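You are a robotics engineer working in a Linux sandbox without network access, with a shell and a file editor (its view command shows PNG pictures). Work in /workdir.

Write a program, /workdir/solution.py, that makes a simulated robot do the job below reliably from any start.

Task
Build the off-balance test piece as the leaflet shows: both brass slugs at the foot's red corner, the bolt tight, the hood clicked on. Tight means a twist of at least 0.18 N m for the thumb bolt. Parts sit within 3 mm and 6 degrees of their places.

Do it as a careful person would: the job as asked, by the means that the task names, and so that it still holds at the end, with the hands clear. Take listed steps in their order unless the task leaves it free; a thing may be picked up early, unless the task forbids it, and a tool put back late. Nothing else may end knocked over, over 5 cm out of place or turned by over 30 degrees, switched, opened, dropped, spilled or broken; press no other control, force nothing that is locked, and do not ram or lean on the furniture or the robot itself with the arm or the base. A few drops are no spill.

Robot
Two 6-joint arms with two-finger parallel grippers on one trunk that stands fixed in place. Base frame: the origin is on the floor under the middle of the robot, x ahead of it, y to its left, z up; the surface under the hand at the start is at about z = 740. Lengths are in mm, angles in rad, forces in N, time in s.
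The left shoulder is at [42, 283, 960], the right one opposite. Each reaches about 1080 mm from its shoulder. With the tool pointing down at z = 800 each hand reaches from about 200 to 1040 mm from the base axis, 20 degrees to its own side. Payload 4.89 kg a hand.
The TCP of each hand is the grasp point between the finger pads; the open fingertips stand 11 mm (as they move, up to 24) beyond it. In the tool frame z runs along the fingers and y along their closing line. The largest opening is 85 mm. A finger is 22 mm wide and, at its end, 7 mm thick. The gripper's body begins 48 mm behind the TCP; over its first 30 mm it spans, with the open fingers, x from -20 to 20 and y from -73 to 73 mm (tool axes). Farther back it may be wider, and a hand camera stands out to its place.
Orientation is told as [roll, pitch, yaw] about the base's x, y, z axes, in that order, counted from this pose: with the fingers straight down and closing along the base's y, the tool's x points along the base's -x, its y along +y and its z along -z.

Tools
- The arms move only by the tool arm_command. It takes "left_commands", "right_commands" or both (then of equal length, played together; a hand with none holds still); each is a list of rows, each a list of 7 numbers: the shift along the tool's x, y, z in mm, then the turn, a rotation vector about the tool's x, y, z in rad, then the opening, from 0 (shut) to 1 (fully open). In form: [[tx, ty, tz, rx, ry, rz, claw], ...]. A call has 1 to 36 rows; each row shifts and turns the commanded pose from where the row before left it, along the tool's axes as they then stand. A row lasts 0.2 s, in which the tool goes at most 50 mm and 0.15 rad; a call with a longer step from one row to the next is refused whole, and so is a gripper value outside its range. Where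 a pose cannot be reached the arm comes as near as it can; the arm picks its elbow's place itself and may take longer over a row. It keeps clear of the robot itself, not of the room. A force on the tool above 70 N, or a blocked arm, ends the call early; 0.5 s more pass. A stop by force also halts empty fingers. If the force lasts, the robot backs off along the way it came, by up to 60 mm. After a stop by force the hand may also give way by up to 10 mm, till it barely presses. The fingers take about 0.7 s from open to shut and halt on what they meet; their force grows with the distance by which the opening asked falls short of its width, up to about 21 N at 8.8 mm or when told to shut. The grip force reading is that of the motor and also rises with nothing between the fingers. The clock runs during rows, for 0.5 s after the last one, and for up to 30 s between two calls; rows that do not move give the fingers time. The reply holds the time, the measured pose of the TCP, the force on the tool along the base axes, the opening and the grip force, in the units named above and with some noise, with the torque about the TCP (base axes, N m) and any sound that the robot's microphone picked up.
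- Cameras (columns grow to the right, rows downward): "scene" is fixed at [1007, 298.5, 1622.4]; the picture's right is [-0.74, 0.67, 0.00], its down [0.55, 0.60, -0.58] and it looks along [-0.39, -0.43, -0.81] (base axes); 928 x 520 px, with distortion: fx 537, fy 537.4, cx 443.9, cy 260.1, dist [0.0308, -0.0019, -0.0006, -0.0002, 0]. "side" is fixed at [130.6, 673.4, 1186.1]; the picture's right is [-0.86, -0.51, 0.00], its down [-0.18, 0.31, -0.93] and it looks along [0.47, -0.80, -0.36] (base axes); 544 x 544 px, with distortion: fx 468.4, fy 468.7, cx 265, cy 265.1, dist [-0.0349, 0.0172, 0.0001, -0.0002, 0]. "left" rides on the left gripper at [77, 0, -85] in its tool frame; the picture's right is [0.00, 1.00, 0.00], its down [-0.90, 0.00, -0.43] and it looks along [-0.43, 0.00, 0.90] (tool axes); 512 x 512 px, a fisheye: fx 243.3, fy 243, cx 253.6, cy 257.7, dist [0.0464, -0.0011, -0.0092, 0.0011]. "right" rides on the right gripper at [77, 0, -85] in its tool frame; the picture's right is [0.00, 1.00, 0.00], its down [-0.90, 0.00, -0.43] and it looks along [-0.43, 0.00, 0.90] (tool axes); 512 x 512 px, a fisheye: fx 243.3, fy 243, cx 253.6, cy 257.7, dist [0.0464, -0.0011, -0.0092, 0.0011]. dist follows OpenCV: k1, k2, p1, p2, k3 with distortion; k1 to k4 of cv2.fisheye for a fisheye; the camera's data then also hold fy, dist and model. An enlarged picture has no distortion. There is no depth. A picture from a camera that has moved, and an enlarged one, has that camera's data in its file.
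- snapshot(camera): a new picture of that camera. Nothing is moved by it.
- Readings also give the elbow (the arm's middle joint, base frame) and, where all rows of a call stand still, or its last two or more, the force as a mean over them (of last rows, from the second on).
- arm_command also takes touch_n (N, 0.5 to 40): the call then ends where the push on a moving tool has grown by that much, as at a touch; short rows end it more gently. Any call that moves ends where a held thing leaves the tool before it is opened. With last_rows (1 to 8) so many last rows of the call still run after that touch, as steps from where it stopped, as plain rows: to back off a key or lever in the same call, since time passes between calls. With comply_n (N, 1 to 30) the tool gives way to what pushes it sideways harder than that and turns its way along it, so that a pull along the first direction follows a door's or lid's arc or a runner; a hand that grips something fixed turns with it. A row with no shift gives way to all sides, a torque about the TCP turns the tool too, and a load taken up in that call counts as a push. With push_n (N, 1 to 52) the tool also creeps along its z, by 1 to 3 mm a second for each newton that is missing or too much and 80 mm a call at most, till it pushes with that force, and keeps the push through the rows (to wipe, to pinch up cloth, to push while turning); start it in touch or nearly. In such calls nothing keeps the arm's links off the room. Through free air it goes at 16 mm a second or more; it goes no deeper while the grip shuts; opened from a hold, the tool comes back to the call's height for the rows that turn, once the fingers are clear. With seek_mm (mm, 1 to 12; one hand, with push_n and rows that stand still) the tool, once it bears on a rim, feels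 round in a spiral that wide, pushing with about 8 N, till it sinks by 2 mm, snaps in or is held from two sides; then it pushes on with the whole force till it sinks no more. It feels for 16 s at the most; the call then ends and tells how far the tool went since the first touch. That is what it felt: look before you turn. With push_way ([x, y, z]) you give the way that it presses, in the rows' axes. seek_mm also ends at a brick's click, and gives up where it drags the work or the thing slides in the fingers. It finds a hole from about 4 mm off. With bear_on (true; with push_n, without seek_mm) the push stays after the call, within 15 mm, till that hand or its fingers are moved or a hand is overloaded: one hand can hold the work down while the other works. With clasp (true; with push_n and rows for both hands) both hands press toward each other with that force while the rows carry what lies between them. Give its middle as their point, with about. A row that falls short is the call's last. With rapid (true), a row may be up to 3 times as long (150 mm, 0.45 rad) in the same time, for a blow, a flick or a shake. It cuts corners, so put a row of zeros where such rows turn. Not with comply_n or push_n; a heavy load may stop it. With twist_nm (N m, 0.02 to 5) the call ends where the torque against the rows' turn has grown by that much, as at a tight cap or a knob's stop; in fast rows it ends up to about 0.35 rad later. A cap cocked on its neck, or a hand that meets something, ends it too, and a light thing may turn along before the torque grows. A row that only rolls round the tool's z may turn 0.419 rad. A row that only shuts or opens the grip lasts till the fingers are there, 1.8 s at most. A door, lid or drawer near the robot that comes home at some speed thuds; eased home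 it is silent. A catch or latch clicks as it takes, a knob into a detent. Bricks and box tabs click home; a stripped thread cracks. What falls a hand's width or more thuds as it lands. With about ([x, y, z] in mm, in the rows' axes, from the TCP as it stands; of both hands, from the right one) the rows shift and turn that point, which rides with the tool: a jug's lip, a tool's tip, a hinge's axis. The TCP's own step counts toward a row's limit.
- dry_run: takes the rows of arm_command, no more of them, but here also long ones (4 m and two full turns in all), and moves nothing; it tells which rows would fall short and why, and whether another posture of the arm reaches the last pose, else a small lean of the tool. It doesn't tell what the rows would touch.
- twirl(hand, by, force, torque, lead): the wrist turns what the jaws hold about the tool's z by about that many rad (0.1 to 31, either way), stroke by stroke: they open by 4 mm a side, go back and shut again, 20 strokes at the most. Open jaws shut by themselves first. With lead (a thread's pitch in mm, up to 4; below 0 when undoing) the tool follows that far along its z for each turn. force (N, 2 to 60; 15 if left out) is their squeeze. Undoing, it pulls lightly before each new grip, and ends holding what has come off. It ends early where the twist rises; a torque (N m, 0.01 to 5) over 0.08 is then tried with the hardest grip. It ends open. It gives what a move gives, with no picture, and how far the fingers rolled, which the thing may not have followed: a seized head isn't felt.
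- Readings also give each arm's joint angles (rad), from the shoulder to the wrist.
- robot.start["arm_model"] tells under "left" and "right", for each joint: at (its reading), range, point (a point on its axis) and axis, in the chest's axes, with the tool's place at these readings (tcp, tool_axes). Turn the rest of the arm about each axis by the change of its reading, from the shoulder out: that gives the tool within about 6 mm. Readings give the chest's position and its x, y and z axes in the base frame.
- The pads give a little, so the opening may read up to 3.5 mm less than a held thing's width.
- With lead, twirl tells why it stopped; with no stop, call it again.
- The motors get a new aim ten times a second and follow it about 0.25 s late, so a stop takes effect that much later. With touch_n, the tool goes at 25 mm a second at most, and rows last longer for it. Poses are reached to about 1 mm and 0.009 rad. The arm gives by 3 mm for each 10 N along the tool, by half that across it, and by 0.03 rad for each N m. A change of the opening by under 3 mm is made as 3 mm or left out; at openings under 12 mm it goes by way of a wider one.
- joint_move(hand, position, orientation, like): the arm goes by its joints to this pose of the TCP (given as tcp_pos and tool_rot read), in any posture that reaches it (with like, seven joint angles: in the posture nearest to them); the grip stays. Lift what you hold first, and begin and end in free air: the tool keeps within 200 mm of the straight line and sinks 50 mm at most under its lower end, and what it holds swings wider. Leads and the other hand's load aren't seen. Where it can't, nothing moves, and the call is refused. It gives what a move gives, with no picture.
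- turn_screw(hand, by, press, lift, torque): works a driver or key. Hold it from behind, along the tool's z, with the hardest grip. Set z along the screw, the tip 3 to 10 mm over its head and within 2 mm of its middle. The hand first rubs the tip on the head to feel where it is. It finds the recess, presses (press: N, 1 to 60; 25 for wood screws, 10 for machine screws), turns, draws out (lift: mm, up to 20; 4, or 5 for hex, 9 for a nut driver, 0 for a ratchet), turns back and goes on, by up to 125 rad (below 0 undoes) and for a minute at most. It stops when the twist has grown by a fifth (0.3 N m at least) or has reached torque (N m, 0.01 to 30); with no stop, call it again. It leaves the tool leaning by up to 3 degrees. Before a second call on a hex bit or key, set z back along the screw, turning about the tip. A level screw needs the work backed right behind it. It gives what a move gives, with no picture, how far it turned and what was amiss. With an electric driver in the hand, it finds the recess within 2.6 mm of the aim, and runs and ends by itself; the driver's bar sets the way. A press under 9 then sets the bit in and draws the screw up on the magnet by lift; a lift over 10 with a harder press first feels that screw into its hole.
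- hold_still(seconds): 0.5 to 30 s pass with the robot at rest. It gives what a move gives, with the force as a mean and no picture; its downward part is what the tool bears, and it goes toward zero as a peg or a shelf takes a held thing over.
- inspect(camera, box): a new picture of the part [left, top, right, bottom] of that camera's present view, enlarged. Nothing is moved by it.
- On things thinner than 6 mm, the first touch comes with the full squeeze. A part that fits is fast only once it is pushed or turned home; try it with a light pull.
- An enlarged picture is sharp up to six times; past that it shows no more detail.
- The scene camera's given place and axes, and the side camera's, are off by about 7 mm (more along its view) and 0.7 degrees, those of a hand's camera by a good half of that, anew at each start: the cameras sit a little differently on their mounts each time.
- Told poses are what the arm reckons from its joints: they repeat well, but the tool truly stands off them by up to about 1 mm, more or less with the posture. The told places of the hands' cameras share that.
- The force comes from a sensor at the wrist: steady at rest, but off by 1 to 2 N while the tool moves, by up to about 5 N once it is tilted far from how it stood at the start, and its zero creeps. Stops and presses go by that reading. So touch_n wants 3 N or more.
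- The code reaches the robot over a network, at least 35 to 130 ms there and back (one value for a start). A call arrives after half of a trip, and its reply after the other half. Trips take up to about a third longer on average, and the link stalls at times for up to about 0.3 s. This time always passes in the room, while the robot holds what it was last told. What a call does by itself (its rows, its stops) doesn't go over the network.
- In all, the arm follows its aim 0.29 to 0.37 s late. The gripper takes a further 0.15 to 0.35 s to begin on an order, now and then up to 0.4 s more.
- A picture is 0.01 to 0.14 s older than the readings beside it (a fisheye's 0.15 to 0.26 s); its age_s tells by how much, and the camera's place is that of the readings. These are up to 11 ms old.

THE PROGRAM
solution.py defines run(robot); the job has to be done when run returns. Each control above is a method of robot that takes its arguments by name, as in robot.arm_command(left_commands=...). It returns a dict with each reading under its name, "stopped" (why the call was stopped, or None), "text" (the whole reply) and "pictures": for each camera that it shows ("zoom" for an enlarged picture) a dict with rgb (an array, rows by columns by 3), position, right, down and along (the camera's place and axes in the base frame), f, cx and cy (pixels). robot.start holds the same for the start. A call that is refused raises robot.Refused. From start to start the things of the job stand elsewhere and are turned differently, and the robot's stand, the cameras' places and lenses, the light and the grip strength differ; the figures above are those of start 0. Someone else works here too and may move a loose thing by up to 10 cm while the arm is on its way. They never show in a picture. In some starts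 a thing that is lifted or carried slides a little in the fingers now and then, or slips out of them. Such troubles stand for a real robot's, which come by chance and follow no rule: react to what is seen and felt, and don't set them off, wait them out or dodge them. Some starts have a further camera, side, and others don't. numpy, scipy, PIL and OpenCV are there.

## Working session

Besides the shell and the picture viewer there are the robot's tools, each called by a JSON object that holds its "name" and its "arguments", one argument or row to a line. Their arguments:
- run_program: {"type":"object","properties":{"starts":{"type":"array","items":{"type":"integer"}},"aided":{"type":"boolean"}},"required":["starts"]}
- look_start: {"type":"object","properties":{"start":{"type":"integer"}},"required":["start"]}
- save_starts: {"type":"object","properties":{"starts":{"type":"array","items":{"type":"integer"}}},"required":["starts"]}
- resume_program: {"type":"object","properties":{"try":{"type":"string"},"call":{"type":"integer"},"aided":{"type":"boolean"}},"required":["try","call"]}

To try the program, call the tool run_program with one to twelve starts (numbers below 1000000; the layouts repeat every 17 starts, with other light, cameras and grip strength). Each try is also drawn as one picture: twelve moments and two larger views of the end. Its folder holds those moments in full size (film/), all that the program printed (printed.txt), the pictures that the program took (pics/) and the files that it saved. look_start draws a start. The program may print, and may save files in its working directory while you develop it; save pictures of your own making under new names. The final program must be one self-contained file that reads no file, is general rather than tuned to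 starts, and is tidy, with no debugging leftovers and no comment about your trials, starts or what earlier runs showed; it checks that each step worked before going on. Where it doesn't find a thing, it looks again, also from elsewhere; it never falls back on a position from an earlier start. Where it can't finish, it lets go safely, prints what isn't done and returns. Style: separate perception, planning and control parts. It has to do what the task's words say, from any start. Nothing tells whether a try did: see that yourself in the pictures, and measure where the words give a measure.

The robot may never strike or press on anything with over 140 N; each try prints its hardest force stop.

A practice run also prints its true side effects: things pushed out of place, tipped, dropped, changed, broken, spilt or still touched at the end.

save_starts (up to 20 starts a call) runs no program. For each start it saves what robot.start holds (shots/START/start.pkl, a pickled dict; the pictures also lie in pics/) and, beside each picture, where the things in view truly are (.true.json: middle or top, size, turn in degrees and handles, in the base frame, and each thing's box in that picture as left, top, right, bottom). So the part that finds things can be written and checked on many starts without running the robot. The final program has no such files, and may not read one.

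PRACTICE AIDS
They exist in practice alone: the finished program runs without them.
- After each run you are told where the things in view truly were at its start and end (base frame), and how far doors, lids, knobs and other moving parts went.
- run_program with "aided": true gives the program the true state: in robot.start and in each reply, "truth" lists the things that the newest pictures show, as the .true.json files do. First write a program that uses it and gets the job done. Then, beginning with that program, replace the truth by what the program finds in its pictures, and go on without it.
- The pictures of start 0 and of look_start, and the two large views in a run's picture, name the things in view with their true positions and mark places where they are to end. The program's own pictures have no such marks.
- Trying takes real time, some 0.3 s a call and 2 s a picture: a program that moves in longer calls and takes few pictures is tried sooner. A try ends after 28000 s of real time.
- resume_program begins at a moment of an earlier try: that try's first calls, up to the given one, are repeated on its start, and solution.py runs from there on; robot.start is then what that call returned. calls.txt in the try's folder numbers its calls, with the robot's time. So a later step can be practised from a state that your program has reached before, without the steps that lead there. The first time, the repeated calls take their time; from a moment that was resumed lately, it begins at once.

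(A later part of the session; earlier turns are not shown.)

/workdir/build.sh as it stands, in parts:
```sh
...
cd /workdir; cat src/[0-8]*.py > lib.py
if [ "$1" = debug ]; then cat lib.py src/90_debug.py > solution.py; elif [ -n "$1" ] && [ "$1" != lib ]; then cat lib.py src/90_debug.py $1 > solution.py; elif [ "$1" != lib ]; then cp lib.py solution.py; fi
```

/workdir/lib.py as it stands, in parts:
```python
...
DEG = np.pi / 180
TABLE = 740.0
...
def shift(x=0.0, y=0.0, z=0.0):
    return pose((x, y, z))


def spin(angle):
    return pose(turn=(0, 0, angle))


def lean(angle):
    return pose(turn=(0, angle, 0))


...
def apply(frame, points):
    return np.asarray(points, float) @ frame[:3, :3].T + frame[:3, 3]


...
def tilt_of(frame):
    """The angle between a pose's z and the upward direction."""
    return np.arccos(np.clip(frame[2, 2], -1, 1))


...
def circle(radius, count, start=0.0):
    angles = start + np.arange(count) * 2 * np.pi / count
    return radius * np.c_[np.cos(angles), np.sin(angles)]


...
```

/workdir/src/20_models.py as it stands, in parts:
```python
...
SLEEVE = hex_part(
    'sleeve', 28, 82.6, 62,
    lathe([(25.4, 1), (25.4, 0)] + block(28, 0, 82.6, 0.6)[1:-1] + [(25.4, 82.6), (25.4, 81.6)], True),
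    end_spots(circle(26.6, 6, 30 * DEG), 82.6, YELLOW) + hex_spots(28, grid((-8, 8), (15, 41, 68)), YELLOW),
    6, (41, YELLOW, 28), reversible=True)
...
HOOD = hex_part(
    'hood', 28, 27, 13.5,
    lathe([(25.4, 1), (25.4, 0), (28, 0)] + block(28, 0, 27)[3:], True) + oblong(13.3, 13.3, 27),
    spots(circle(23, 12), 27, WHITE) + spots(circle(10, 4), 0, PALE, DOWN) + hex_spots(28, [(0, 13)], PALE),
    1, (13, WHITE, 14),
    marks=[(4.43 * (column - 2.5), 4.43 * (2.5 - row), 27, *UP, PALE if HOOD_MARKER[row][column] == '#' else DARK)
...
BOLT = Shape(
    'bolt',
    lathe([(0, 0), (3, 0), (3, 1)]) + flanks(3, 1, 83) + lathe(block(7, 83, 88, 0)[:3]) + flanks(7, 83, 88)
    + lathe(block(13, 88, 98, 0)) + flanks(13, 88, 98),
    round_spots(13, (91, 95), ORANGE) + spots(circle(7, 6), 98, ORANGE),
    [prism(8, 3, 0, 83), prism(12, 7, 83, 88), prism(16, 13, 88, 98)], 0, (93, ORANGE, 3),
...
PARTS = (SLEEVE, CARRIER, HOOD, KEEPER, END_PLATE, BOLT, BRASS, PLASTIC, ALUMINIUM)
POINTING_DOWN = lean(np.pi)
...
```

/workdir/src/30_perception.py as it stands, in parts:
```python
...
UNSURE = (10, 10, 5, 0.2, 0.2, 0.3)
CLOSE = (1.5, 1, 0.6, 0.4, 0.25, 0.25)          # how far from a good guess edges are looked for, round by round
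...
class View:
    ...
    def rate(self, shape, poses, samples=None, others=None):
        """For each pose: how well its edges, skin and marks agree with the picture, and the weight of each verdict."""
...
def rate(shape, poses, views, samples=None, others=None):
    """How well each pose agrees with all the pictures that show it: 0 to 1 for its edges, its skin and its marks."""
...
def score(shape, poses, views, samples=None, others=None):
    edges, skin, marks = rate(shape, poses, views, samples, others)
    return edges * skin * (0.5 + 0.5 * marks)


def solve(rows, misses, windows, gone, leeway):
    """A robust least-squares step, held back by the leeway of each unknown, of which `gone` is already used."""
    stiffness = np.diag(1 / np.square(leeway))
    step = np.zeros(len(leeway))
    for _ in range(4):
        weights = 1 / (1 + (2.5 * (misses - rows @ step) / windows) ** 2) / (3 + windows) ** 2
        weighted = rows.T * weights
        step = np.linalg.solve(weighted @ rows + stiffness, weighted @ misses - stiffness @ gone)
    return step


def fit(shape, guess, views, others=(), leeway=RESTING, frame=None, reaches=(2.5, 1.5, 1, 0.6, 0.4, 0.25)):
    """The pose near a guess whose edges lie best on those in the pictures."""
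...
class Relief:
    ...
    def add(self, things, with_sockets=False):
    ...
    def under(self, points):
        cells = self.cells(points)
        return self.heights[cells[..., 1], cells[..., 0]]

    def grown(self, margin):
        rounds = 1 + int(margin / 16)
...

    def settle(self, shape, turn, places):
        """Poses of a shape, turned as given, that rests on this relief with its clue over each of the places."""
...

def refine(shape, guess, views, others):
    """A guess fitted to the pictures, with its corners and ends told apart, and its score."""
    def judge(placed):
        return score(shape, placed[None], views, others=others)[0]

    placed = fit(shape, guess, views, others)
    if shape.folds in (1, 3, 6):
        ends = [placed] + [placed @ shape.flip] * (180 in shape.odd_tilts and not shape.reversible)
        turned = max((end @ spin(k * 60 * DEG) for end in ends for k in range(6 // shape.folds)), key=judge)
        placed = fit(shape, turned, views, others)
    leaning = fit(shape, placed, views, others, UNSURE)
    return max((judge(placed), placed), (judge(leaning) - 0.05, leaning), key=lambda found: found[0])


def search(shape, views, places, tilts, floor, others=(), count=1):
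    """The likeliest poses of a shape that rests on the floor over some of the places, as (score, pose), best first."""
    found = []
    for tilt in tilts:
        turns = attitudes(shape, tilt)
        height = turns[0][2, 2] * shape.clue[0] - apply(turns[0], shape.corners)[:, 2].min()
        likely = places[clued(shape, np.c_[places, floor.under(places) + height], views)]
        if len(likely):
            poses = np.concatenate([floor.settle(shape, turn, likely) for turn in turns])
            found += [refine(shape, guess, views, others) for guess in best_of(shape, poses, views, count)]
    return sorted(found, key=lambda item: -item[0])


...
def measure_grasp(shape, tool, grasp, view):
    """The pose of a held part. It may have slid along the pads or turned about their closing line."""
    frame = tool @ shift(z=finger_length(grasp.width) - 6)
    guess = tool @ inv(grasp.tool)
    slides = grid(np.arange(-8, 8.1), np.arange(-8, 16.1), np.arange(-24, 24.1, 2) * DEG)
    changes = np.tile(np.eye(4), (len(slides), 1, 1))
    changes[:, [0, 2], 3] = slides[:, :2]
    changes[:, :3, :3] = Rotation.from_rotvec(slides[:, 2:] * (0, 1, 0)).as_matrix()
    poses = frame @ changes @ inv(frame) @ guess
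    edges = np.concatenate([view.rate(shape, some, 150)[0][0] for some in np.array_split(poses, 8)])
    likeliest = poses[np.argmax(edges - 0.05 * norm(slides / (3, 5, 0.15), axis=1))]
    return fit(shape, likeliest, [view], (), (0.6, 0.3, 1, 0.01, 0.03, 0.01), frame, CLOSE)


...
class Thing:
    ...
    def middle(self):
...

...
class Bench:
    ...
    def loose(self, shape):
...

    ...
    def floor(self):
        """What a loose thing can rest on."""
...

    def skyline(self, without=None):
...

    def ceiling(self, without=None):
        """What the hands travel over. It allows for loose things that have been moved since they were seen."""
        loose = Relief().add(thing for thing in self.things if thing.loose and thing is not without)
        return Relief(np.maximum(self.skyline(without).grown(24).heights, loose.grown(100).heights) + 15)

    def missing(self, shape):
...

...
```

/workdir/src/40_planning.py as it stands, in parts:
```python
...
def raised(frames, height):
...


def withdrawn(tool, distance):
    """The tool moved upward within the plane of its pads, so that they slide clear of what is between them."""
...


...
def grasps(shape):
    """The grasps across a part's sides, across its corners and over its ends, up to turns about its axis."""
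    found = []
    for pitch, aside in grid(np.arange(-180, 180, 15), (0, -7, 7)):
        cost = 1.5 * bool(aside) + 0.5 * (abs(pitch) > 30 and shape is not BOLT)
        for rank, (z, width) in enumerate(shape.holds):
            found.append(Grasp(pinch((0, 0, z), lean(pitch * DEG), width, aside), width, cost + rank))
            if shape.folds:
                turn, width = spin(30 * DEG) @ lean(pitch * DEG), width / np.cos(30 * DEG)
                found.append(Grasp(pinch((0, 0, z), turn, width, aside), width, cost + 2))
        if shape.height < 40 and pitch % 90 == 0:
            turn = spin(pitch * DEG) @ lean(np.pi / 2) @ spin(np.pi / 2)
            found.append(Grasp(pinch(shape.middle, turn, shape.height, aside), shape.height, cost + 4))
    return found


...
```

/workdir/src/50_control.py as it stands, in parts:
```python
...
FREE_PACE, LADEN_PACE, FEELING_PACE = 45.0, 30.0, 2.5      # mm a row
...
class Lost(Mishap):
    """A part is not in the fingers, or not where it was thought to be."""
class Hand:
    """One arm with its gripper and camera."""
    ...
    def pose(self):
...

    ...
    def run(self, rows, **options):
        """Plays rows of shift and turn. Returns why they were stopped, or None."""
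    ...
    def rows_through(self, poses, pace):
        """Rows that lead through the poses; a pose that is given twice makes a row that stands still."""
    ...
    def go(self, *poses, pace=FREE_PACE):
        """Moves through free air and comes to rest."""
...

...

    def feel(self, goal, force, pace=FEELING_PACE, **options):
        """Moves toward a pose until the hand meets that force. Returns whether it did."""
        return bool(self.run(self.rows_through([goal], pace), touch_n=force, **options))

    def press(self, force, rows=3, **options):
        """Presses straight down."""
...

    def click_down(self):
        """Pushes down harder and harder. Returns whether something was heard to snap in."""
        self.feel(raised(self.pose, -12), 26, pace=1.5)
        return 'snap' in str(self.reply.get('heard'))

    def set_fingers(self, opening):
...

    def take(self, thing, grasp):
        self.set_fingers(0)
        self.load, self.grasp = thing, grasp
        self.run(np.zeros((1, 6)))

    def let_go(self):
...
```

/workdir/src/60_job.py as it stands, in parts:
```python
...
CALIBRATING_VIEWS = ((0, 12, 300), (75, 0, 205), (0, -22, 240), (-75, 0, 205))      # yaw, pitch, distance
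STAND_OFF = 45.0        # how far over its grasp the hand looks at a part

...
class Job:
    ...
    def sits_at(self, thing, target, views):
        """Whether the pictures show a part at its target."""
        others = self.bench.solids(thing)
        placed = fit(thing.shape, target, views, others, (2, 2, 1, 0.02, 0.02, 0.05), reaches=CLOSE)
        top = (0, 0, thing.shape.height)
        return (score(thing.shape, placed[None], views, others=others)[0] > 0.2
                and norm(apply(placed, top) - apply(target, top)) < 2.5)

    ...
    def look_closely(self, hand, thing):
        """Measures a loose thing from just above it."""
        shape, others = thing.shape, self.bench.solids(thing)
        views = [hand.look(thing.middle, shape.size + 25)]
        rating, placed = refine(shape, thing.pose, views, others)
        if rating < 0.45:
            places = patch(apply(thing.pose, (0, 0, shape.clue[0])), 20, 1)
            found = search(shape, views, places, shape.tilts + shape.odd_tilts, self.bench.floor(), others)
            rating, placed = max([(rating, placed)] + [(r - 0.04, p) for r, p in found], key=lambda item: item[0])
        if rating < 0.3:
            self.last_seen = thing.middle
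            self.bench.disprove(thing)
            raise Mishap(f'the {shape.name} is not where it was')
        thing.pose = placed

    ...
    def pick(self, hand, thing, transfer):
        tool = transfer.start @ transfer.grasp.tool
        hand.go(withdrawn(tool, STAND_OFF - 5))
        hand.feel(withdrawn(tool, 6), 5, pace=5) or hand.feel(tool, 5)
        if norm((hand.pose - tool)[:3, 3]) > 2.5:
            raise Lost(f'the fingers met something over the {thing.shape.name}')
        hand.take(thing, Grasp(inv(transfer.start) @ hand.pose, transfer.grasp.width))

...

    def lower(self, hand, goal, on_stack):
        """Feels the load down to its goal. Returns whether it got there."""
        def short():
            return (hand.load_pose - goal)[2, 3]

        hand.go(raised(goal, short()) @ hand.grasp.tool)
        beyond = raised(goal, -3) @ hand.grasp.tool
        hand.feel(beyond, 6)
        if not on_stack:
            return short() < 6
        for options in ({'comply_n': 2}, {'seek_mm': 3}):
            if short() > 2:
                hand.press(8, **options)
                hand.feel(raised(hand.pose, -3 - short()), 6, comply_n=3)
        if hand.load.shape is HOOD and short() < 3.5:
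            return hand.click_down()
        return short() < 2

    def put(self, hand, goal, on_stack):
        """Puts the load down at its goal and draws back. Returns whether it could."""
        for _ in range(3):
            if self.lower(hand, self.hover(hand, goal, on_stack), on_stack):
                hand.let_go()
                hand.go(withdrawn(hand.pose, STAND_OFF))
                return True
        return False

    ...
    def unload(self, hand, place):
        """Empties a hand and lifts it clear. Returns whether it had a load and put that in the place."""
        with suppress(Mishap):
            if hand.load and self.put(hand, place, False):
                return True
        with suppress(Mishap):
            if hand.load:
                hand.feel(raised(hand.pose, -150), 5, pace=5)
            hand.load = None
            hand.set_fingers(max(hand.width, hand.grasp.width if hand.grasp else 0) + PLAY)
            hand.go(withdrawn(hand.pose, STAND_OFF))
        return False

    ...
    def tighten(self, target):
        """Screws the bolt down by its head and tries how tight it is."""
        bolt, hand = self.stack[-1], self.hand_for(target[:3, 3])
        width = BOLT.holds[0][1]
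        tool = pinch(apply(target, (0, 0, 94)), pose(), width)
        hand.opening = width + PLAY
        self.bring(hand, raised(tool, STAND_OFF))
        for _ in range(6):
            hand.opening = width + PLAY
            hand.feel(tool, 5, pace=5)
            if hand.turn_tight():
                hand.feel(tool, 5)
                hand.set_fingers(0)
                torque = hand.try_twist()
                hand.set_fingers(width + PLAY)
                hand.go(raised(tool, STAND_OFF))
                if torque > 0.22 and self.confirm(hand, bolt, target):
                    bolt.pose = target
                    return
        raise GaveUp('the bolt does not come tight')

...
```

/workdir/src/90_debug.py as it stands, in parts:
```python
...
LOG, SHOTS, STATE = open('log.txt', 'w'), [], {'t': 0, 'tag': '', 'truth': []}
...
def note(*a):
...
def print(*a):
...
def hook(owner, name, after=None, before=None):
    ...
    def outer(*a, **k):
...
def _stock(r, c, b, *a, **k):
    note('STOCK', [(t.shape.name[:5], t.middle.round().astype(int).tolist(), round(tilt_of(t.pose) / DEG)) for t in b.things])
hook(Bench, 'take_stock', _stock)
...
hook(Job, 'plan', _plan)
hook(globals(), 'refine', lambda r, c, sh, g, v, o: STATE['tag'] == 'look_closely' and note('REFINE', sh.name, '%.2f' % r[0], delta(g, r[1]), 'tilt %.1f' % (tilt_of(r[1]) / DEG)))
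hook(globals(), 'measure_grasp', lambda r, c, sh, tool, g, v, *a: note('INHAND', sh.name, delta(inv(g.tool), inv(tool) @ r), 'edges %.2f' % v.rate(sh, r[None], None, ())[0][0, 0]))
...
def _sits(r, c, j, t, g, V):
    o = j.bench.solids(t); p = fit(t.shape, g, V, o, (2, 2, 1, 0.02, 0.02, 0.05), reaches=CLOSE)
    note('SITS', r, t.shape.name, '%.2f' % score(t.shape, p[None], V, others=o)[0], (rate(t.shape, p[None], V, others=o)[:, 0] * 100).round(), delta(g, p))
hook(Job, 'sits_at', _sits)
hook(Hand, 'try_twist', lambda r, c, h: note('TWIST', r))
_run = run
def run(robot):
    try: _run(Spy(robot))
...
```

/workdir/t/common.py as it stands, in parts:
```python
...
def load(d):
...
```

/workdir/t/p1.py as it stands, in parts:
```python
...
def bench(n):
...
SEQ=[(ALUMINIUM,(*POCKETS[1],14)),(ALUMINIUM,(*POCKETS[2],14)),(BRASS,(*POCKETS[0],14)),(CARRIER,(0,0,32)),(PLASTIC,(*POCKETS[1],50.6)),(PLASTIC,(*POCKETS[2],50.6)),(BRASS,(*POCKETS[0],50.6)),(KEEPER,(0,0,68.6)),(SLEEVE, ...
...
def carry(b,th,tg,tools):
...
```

View /workdir/pics/m.png

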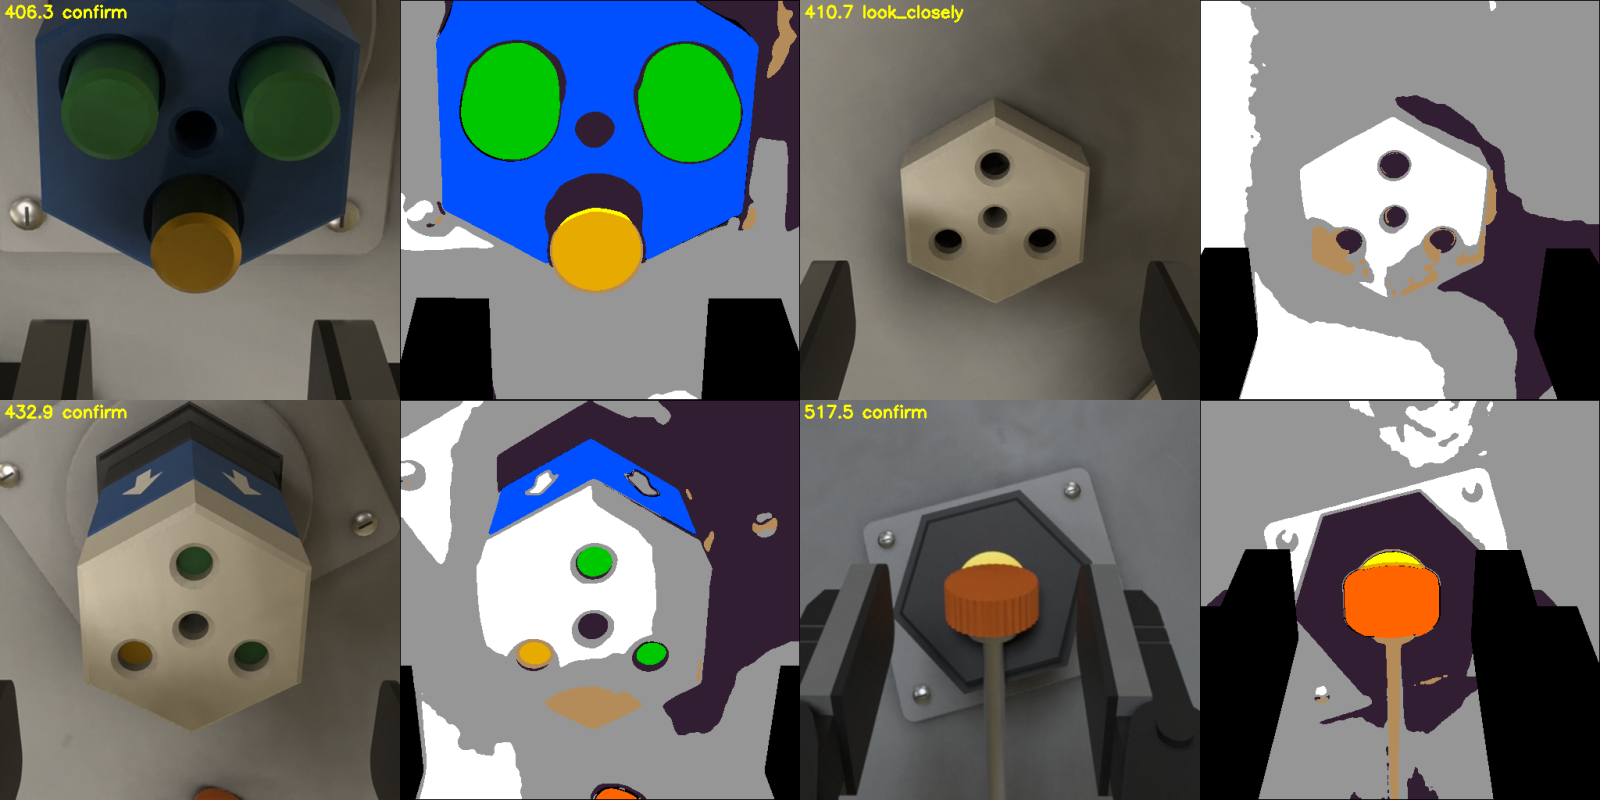

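```bash
cd /workdir; ls -la --time-style=full-iso runs/010_start*/log.txt runs/010_start*/solution.py solution.py; for r in 0 20 29; do grep -h "INHAND\|SITS True\|LOWER F" runs/010_start$r/log.txt | grep -v bolt | awk '/INHAND/' | cut -c16-90 | tr '\n' ';' | sed 's/  */ /g; s/edges//g; s/ slug//g'; echo; done; for r in 20 29; do grep -h "SITS\|REFINE" runs/010_start$r/log.txt | grep -v bolt | cut -c8-60 | sed 's/\].*//; s/  */ /g;s/ slug//; s/REFINE \(.*\) \[.*/R \1/; s/SITS //'| tr '\n' ';'; echo; done
```

```text
-rw-r--r-- 1 agent agent 57866 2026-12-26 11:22:31.705134825 +0000 runs/010_start0/log.txt
-rw-r--r-- 1 agent agent 84463 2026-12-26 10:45:46.146205441 +0000 runs/010_start0/solution.py
-rw-r--r-- 1 agent agent 37677 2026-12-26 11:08:35.939749426 +0000 runs/010_start20/log.txt
-rw-r--r-- 1 agent agent 84463 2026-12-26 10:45:46.920620225 +0000 runs/010_start20/solution.py
-rw-r--r-- 1 agent agent 36603 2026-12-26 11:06:33.566090532 +0000 runs/010_start29/log.txt
-rw-r--r-- 1 agent agent 84463 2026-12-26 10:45:47.057836971 +0000 runs/010_start29/solution.py
-rw-r--r-- 1 agent agent 84463 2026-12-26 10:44:06.655686123 +0000 solution.py
luminium [-0. 0.2 0.1 -0.1 -0.1 -0. ]  0.51;luminium [-0. -0. 0.1 0. -0.1 -0. ]  0.48;rass [ 1. 0.2 0.2 -0.1 2. 0. ]  0.44;arrier [-0.8 -0. -0.5 -0. -0.2 0.2]  0.71;reen [-0.2 0. 0. -0.1 -0.3 -0. ]  0.46;reen [-0. -0.2 -0. 0.1 0. 0. ]  0.47;rass [-0.9 0. 0.2 0. 0.2 0. ]  0.63;rass [-0. 0.1 -0.1 -0. -0. 0. ]  0.72;rass [-0.2 -0.1 0.1 0. -0.4 0. ]  0.54;eeper [ 0. 0. 0.9 -0. -0. 0. ]  0.71;leeve [-0.4 0.2 0.2 -0. -0.4 0.2]  0.71;nd plate [ 0. 0. -0.1 0.1 0.3 -0. ]  0.62;
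luminium [-0. 0. -0.1 0. 0. -0. ]  0.42;luminium [-1.1 0. 0.9 0. -0.1 0. ]  0.48;rass [-0.2 -0. 2.2 0. 1.7 0. ]  0.41;arrier [ 0.2 0.2 12. 0. 0.8 -0.1]  0.71;reen [-0.1 0. -0. -0. -0.1 -0. ]  0.28;reen [-0.3 0. -0.3 -0. 2. -0. ]  0.46;reen [-0. 0.2 0.9 -0. 0. -0. ]  0.48;rass [-0.4 0.1 0.7 -0. 2. -0. ]  0.64;rass [-0. 0.2 1.1 -0.1 0. 0. ]  0.47;eeper [-0.4 0.1 0.6 0. -0.7 0. ]  0.69;leeve [-0.1 -0.6 -0. 0.2 -0.2 -0.2]  0.66;nd plate [-0.4 0. -0.3 0. -1.2 0. ]  0.64;
luminium [-0.9 0.1 1.2 -0.1 0.1 -0. ]  0.60;luminium [ 0.1 -0.1 0.2 0. -0. 0. ]  0.42;rass [-0.1 0.2 -0.1 -0.1 -0.1 -0. ]  0.37;arrier [ 0.1 -0.1 0.9 -0.1 0.7 0. ]  0.46;reen [ 0. -0.1 0.1 -0. -0. 0. ]  0.53;reen [ 0.1 0. 0.1 -0. -0. -0. ]  0.69;reen [-1. -0. 1. 0.1 -0. -0. ]  0.52;rass [ 0.8 -0.1 0.7 0.1 -0.1 -0. ]  0.54;eeper [-0.1 -0.1 0. -0. 0. -0. ]  0.67;leeve [ 0.6 -0.5 -0.1 0.2 -0.4 -0.2]  0.72;nd plate [ 1. -0.1 0. -0.1 0.4 0. ]  0.62;
R aluminium 0.62;True aluminium 0.63 [ 67. 95. 100.;R aluminium 0.59;True aluminium 0.67 [ 71. 95. 100.;R brass 0.60;True brass 0.57 [ 66. 87. 100.;R carrier 0.66;True carrier 0.67 [ 69. 98. 100.;R green 0.65;True green 0.56 [ 65. 87. 100.;R green 0.51;R green 0.71;True green 0.62 [ 65. 95. 100.;R brass 0.52;False brass 0.01 [ 14. 4. 100.;False brass 0.00 [ 1. 2. 100.;R brass 0.48;R brass 0.66;True brass 0.32 [ 70. 46. 100.;R keeper 0.65;True keeper 0.47 [ 67. 70. 100.;R sleeve 0.71;True sleeve 0.77 [ 79. 98. 100.;R end plate 0.55;True end plate 0.57 [ 58. 98. 100.;
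R aluminium 0.53;True aluminium 0.67 [ 70. 95. 100.;R aluminium 0.47;True aluminium 0.68 [ 72. 95. 100.;R brass 0.60;True brass 0.64 [ 67. 95. 100.;R carrier 0.65;True carrier 0.65 [ 66. 98. 100.;R green 0.67;True green 0.62 [ 65. 95. 100.;R green 0.52;R green 0.70;True green 0.61 [ 65. 95. 100.;R brass 0.70;True brass 0.51 [ 65. 78. 100.;R keeper 0.38;R keeper 0.38;R keeper 0.38;R keeper 0.16;R keeper 0.32;R keeper 0.22;True keeper 0.28 [ 65. 43. 100.;R sleeve 0.75;True sleeve 0.77 [ 79. 98. 100.;R end plate 0.56;True end plate 0.55 [ 56. 98. 100.;
```

```bash
cd /workdir; python - <<'E'
p='src/30_perception.py'; s=open(p).read()
a=s.index("def refine("); b=s.index("def search(")
s=s[:a]+'''def refine(shape, guess, views, others):
    """A guess fitted to the pictures, with its corners and ends told apart, and its score.

    It keeps its height and tilt, unless several pictures show that it leans on something."""
    def judge(placed):
        return score(shape, placed[None], views, others=others)[0]

    placed = fit(shape, guess, views, others)
    if shape.folds in (1, 3, 6):
        ends = [placed] + [placed @ shape.flip] * (180 in shape.odd_tilts and not shape.reversible)
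        turned = max((end @ spin(k * 60 * DEG) for end in ends for k in range(6 // shape.folds)), key=judge)
        placed = fit(shape, turned, views, others)
    found = [(judge(placed), placed)]
    if len(views) > 1:
        leaning = fit(shape, placed, views, others, UNSURE)
        rise = (apply(leaning, shape.corners) - apply(placed, shape.corners))[:, 2]
        if rise.max() > 2.5 and apply(leaning, shape.corners)[:, 2].min() > TABLE - 2:
            found.append((judge(leaning) - 0.05, leaning))
    return max(found, key=lambda item: item[0])


'''+s[b:]
s=s.replace('''def solve(rows, misses,''','''def close_score(shape, placed, views, others):
    """The score for pictures from close by, where edges tell much and the hand's shadow spoils the colours."""
    edges, skin, marks = rate(shape, placed[None], views, others=others)[:, 0]
    return edges * min(1.0, 2.5 * skin) * (0.5 + 0.5 * marks)


def solve(rows, misses,''')
s=s.replace("edges - 0.05 * norm(slides / (3, 5, 0.15), axis=1))]","edges - 0.06 * abs(slides / (2, 10, 0.05)).sum(1) ** 0.5)]")
s=s.replace("np.arange(-8, 16.1)","np.arange(-8, 20.1)")
s=s.replace("(0.6, 0.3, 1, 0.01, 0.03, 0.01), frame, CLOSE)","(0.8, 0.3, 1.5, 0.01, 0.03, 0.01), frame, CLOSE)")
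s=s.replace("loose.grown(100).heights) + 15)","loose.grown(100).heights) + 18)")
open(p,'w').write(s)
p='src/40_planning.py'; s=open(p).read()
s=s.replace('''        cost = 1.5 * bool(aside) + 0.5 * (abs(pitch) > 30 and shape is not BOLT)
''','''        sure = -60 <= pitch <= -45 if shape is BOLT else -30 <= pitch <= (30 if shape.folds else 0)
        cost = 1.5 * bool(aside) + 0.5 * (not sure)
''')
s=s.replace('''    """The grasps across a part's sides, across its corners and over its ends, up to turns about its axis."""''','''    """The grasps across a part's sides, across its corners and over its ends, up to turns about its axis.

    A round part is only sure to be placed well if the camera sees it from the side."""''')
open(p,'w').write(s)
p='src/50_control.py'; s=open(p).read()
s=s.replace('''        self.set_fingers(0)
        self.load, self.grasp = thing, grasp
        self.run(np.zeros((1, 6)))
''','''        self.load, self.grasp = thing, grasp
        self.set_fingers(0)
''')
s=s.replace('''    def feel(self, goal, force, pace=FEELING_PACE, **options):
        """Moves toward a pose until the hand meets that force. Returns whether it did."""
        return bool(self.run(self.rows_through([goal], pace), touch_n=force, **options))
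''','''    def feel(self, *poses, force=6, pace=FEELING_PACE, **options):
        """Moves through poses until the hand meets a force."""
        self.run(self.rows_through(poses, pace), touch_n=force, **options)
''')
s=s.replace("self.feel(raised(self.pose, -12), 26, pace=1.5)","self.feel(raised(self.pose, -12), force=26, pace=1.5)")
open(p,'w').write(s)
p='src/60_job.py'; s=open(p).read()
s=s.replace('''        return (score(thing.shape, placed[None], views, others=others)[0] > 0.2
                and norm(apply(placed, top) - apply(target, top)) < 2.5)''','''        return close_score(thing.shape, placed, views, others) > 0.3 and norm(apply(placed - target, top)) < 2.5''')
a=s.index("        rating, placed = refine(shape, thing.pose, views, others)\n        if rating < 0.45:"); b=s.index("            self.last_seen = thing.middle\n            self.bench.disprove")
s=s[:a]+'''        _, placed = refine(shape, fit(shape, thing.pose, views, others, reaches=(4, 2.5)), views, others)
        if close_score(shape, placed, views, others) < 0.35:
'''+s[b:]
s=s.replace('''        hand.go(withdrawn(tool, STAND_OFF - 5))
        hand.feel(withdrawn(tool, 6), 5, pace=5) or hand.feel(tool, 5)
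''','''        hand.feel(withdrawn(tool, STAND_OFF - 5), tool, tool, force=5, pace=5)
''')
a=s.index("    def lower(self"); b=s.index("    def put(self")
s=s[:a]+'''    def lower(self, hand, goal, on_stack):
        """Feels the load down to its goal. Returns whether it got there."""
        def short():
            return (hand.load_pose - goal)[2, 3]

        shape, height = hand.load.shape, short()
        for offset in PECKS if on_stack and shape is BOLT else PECKS[:1]:
            aim = shift(*offset) @ goal @ hand.grasp.tool
            if offset.any():
                hand.go(raised(hand.pose, height - short()))
            hand.go(raised(aim, height))
            hand.feel(raised(aim, -3), force=4 if shape is BOLT else 6)
            if short() < 70:
                break
            height = short() + 3
        if not on_stack:
            return short() < 6
        for options in ({'comply_n': 2}, {'seek_mm': 3})[:1 if shape is BOLT else 2]:
            if 2 < short() < (70 if shape is BOLT else np.inf):
                hand.press(8, **options)
                hand.feel(raised(hand.pose, -3 - short()), comply_n=3)
        if shape is HOOD and short() < 3.5:
            return hand.click_down()
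        return short() < 2

'''+s[b:]
s=s.replace("STAND_OFF = 45.0 ","PECKS = np.vstack([(0, 0), circle(1.7, 6)])\nSTAND_OFF = 45.0 ")
s=s.replace("hand.feel(raised(hand.pose, -150), 5, pace=5)","hand.feel(raised(hand.pose, -150), pace=5)").replace("hand.feel(tool, 5, pace=5)","hand.feel(tool, pace=5)").replace("hand.feel(tool, 5)","hand.feel(tool)")
open(p,'w').write(s)
p='src/90_debug.py'; s=open(p).read()
s=s.replace("'%.2f' % score(t.shape, p[None], V, others=o)[0], (rate","'%.2f' % close_score(t.shape, p, V, o), (rate")
s=s.replace("note('REFINE', sh.name, '%.2f' % r[0],","note('REFINE', sh.name, '%.2f' % close_score(sh, r[1], v, o),")
s=s.replace("note('STOCK', [(t.shape.name[:5], t.middle.round().astype(int).tolist(), round(tilt_of(t.pose) / DEG)) for t in b.things])","note('STOCK', 'missing', [s.name for s in PARTS if b.missing(s)], *['%s%s%.0f' % (t.shape.name[:3], t.middle.round().astype(int), tilt_of(t.pose) / DEG) for t in b.things[::-1] if t.loose])")
s=s.replace("_run = run\n",'''import os, re
RNG = np.random.default_rng(int(os.getpid()))
FAULT = {'offset': 0, 'drops': [], 'armed': False, 'seen': set()}
_hover, _travel, _rows = Job.hover, Hand.travel, Hand.run
def hover(job, hand, goal, on_stack):
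    r = _hover(job, hand, goal, on_stack)
    if FAULT['offset'] and on_stack and hand.load not in FAULT['seen']:
        FAULT['seen'].add(hand.load); d = circle(FAULT['offset'], 1, RNG.uniform(0, 7))[0]; y = RNG.choice([-1, 1]) * FAULT['offset'] * 1.2
        note('INJECT', d, y); r = shift(*d) @ r @ spin(y * DEG)
    return r
def travel(hand, goal, ceiling):
    FAULT['armed'] = bool(hand.load) and hand.load.shape.name[:3] in FAULT['drops'] and norm((goal - hand.pose)[:2, 3]) > 40
    _travel(hand, goal, ceiling)
def rows(hand, rows, **k):
    if FAULT['armed']:
        FAULT['armed'] = False; name = hand.load.shape.name; FAULT['drops'].remove(name[:3])
        rows = list(rows)[:32]; n = int(RNG.integers(2, max(3, len(rows) - 4))); note('INJECT drop at row', n, 'of', len(rows))
        hand.reply = hand.robot.arm_command(**{hand.side + '_commands': [[*map(float, r), 0 if i < n else min(1, (hand.grasp.width + 3) / 85)] for i, r in enumerate(rows[:n + 4])]})
        hand.load = None; hand.set_fingers(0)
        raise Lost('injected drop of the ' + name)
    return _rows(hand, rows, **k)
Job.hover, Hand.travel, Hand.run = hover, travel, rows
def truth_of(name):
    return [(t['centre'], t['yaw'], t['tilt']) for t in STATE['truth'] if name.split()[0] in t['name'] and name.split()[-1] in t['name']]
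hook(Job, 'look_closely', lambda r, c, j, h, t: STATE['truth'] and note('TRUE', t.middle, truth_of(t.shape.name)))
START = int((re.findall(r'start(\\d+)', os.getcwd()) or [-1])[-1])
_run = run
''')
open(p,'w').write(s)
E
./build.sh lib; cat > t/p3.py <<'E'
from p1 import *
rng=np.random.default_rng(int(sys.argv[1])); import collections; C=collections.Counter()
for trial in range(int(sys.argv[2])):
    n=rng.integers(18,35); b=bench(n); foot=b.things[1]; k=rng.integers(len(SEQ))
    for sh,at in SEQ[:k]:
        th=b.loose(sh)[0]; th.pose=foot.pose@shift(*at); th.loose=False
    sh,at=SEQ[k]; th=b.loose(sh)[0]; tilt=83.5 if sh is BOLT else rng.choice([90,180]) if sh.folds and sh is not SLEEVE else 90
    turn=spin(rng.uniform(0,7))@lean(tilt*DEG)@spin(30*DEG+60*DEG*rng.integers(6)); sky=b.skyline(th)
    for _ in range(500):
        at0=foot.middle[:2]+rng.uniform(0,1)*(th.middle-foot.middle)[:2]+rng.normal(0,40,2)
        p=b.floor().settle(sh,turn,at0[None])[0]; pts=apply(p,np.vstack([sh.corners,(sh.corners+sh.middle)/2,sh.middle])); u=sky.grown(2).under(pts)
        if np.ptp(u)<.1 and u.max()<753: break
    th.pose=p; tools={a:shift(450,550*a.outward,1050)@POINTING_DOWN for a in ARMS}; t0=time.time(); m0=th.middle
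    r=carry(b,th,foot.pose@shift(*at),tools); ok='*' not in r.split('>')[-1] and 'NONE' not in r
    C[sh.name[:3],tilt,r.count('>')+1 if ok else 'FAIL']+=1
    if not ok or trial<12: print(n,sh.name,tilt,m0,r,'%.1f'%(time.time()-t0))
print(sorted(C.items(),key=str))
E
export OMP_NUM_THREADS=1; python t/p1.py | grep -o "bol:.* hoo" | tr '\n' ' '; (python t/p3.py 1 70 > t/o1.txt & python t/p3.py 2 70 > t/o2.txt; wait); cat t/o1.txt; grep -v "^[0-9].*>[lr][0-9]" t/o2.txt
```

```text
bol:r*w26 6/6(-56/12)>r*w26 6/6(12/12)>r*w26 6/6(12/12)>r*w26 6/6(12/12) hoo bol:r39/45(158/-0) hoo bol:l39/45(-124/-12) hoo bol:l39/45(129/-10) hoo bol:r39/45(-54/21) hoo bol:r*w26 16/7(-55/-2)>r38/45(-1/21) hoo bol:r39/45(-20/-2) hoo bol:r*w26 7/6(36/-1)>r38/45(-0/18) hoo bol:r39/45(-48/-2) hoo bol:r*w26 6/6(93/3)>r38/45(2/3) hoo bol:r*w26 9/8(3/16)>l38/45(-93/-20) hoo bol:r*w6 7/6(-13/5)>r*w26 6/6(5/5)>r*w26 6/6(5/5)>r*w26 6/6(5/5) hoo bol:r39/45(40/23) hoo bol:r39/45(-141/3) hoo bol:r39/45(17/18) hoo bol:r39/45(-75/-1) hoo bol:r*w26 6/6(-71/4)>r*w26 6/6(4/4)>r*w26 6/6(4/4)>r*w26 6/6(4/4) hoo 26 brass slug 90 [662.05   1.08 747.25] r*w14 0/0(-3/-2)>r*w14 45/45(-1/31)>r0/0(13/74) 2.2
20 bolt 83.5 [ 624.95 -204.17  748.77] r*w26 6/6(-84/9)>r*w26 6/6(9/9)>r*w26 6/6(9/9)>r*w26 6/6(9/9) 3.0
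32 green slug 90 [602.98 154.92 759.25] l*w14 45/45(43/42)>l0/0(20/11) 1.5
28 brass slug 90 [772.07 144.31 747.25] r*w14 45/45(136/56)>l0/0(17/-64) 1.1
29 keeper 180 [629.81 -37.38 749.38] r*w58 30/60(136/1)>r*w58 30/60(2/-10)>r0/0(2/5) 2.3
31 green slug 90 [707.11  12.42 759.25] l*w14 45/45(57/-24)>r0/0(-20/2) 1.5
18 sleeve 90 [ 634.74 -242.2   768.  ] r*w65 45/45(-74/-53)>r0/0(-11/12) 1.5
25 aluminium slug 90 [478.47  91.4  747.25] l*w14 45/45(-3/-8)>l0/0(-7/12) 1.5
23 brass slug 90 [560.74  42.13 747.25] l*w14 45/45(121/-6)>l0/0(-5/-66) 1.6
31 green slug 90 [622.05 -12.24 747.25] r*w14 0/0(-95/10)>r*w14 45/45(5/11)>r0/0(10/3) 2.0
29 bolt 83.5 [ 545.85 -154.29  748.77] r*w6 6/6(26/9)>r38/45(4/21) 1.2
33 carrier 180 [ 781.79 -153.23  758.3 ] r*w58 45/45(-71/28)>r*w58 45/45(13/28)>r0/0(-5/-46) 3.0
27 aluminium slug 90 [709.23 -70.81 747.25] NONE 0.2
[(('alu', 90, 'FAIL'), 1), (('alu', 90, 2), 9), (('alu', 90, 3), 2), (('bol', 83.5, 'FAIL'), 1), (('bol', 83.5, 1), 3), (('bol', 83.5, 2), 2), (('bra', 90, 2), 10), (('bra', 90, 3), 3), (('car', np.int64(180), 3), 2), (('end', np.int64(180), 3), 3), (('end', np.int64(90), 2), 1), (('end', np.int64(90), 3), 2), (('gre', 90, 2), 12), (('gre', 90, 3), 5), (('hoo', np.int64(180), 3), 1), (('hoo', np.int64(90), 2), 1), (('hoo', np.int64(90), 3), 1), (('kee', np.int64(180), 3), 1), (('kee', np.int64(90), 2), 1), (('sle', 90, 2), 9)]
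26 bolt 83.5 [ 743.26 -230.49  748.66] r38/45(-104/-2) 0.1
25 carrier 180 [612.65 231.63 770.3 ] l*w58 45/45(48/-5)>l*w58 0/0(-10/-10)>l*w58 0/0(-10/-10)>l*w58 0/0(-10/-10) 3.2
21 end plate 180 [721.49 -48.17 750.4 ] r*w65 45/45(-101/8)>r*w65 0/0(8/8)>r*w65 0/0(8/8)>r*w65 0/0(8/8) 4.8
18 bolt 83.5 [ 872.49 -361.12  748.66] r*w26 7/6(-12/12)>r*w26 6/6(12/12)>r*w26 6/6(12/12)>r*w26 6/6(12/12) 2.7
32 carrier 180 [ 670.15 -138.19  758.3 ] r*w58 45/45(-21/10)>r*w58 0/0(10/10)>r*w58 0/0(10/10)>r*w58 0/0(10/10) 4.8
[(('alu', 90, 2), 8), (('alu', 90, 3), 1), (('bol', 83.5, 'FAIL'), 1), (('bol', 83.5, 1), 3), (('bol', 83.5, 2), 2), (('bra', 90, 2), 5), (('bra', 90, 3), 1), (('car', np.int64(180), 'FAIL'), 2), (('car', np.int64(180), 3), 2), (('car', np.int64(90), 2), 4), (('car', np.int64(90), 3), 1), (('end', np.int64(180), 'FAIL'), 1), (('end', np.int64(180), 3), 3), (('end', np.int64(90), 2), 2), (('gre', 90, 2), 18), (('gre', 90, 3), 2), (('hoo', np.int64(180), 3), 1), (('hoo', np.int64(90), 2), 1), (('hoo', np.int64(90), 3), 1), (('kee', np.int64(180), 3), 2), (('kee', np.int64(90), 2), 1), (('kee', np.int64(90), 3), 1), (('sle', 90, 2), 7)]
```

```bash
cd /workdir && ls && wc -l src/* && cat build.sh
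```

```text
build.sh
exp
lib.py
mont.py
pics
runs
shots
shots.sh
solution.py
src
start0
t
tools_truth.py
   20 src/00_head.py
   97 src/10_geometry.py
  240 src/20_models.py
  562 src/30_perception.py
  260 src/40_planning.py
  139 src/50_control.py
  325 src/60_job.py
   93 src/90_debug.py
 1736 total
#!/bin/bash
# build.sh [debug] : concatenates src into solution.py
cd /workdir; cat src/[0-8]*.py > lib.py
if [ "$1" = debug ]; then cat lib.py src/90_debug.py > solution.py; elif [ -n "$1" ] && [ "$1" != lib ]; then cat lib.py src/90_debug.py $1 > solution.py; elif [ "$1" != lib ]; then cp lib.py solution.py; fi
```

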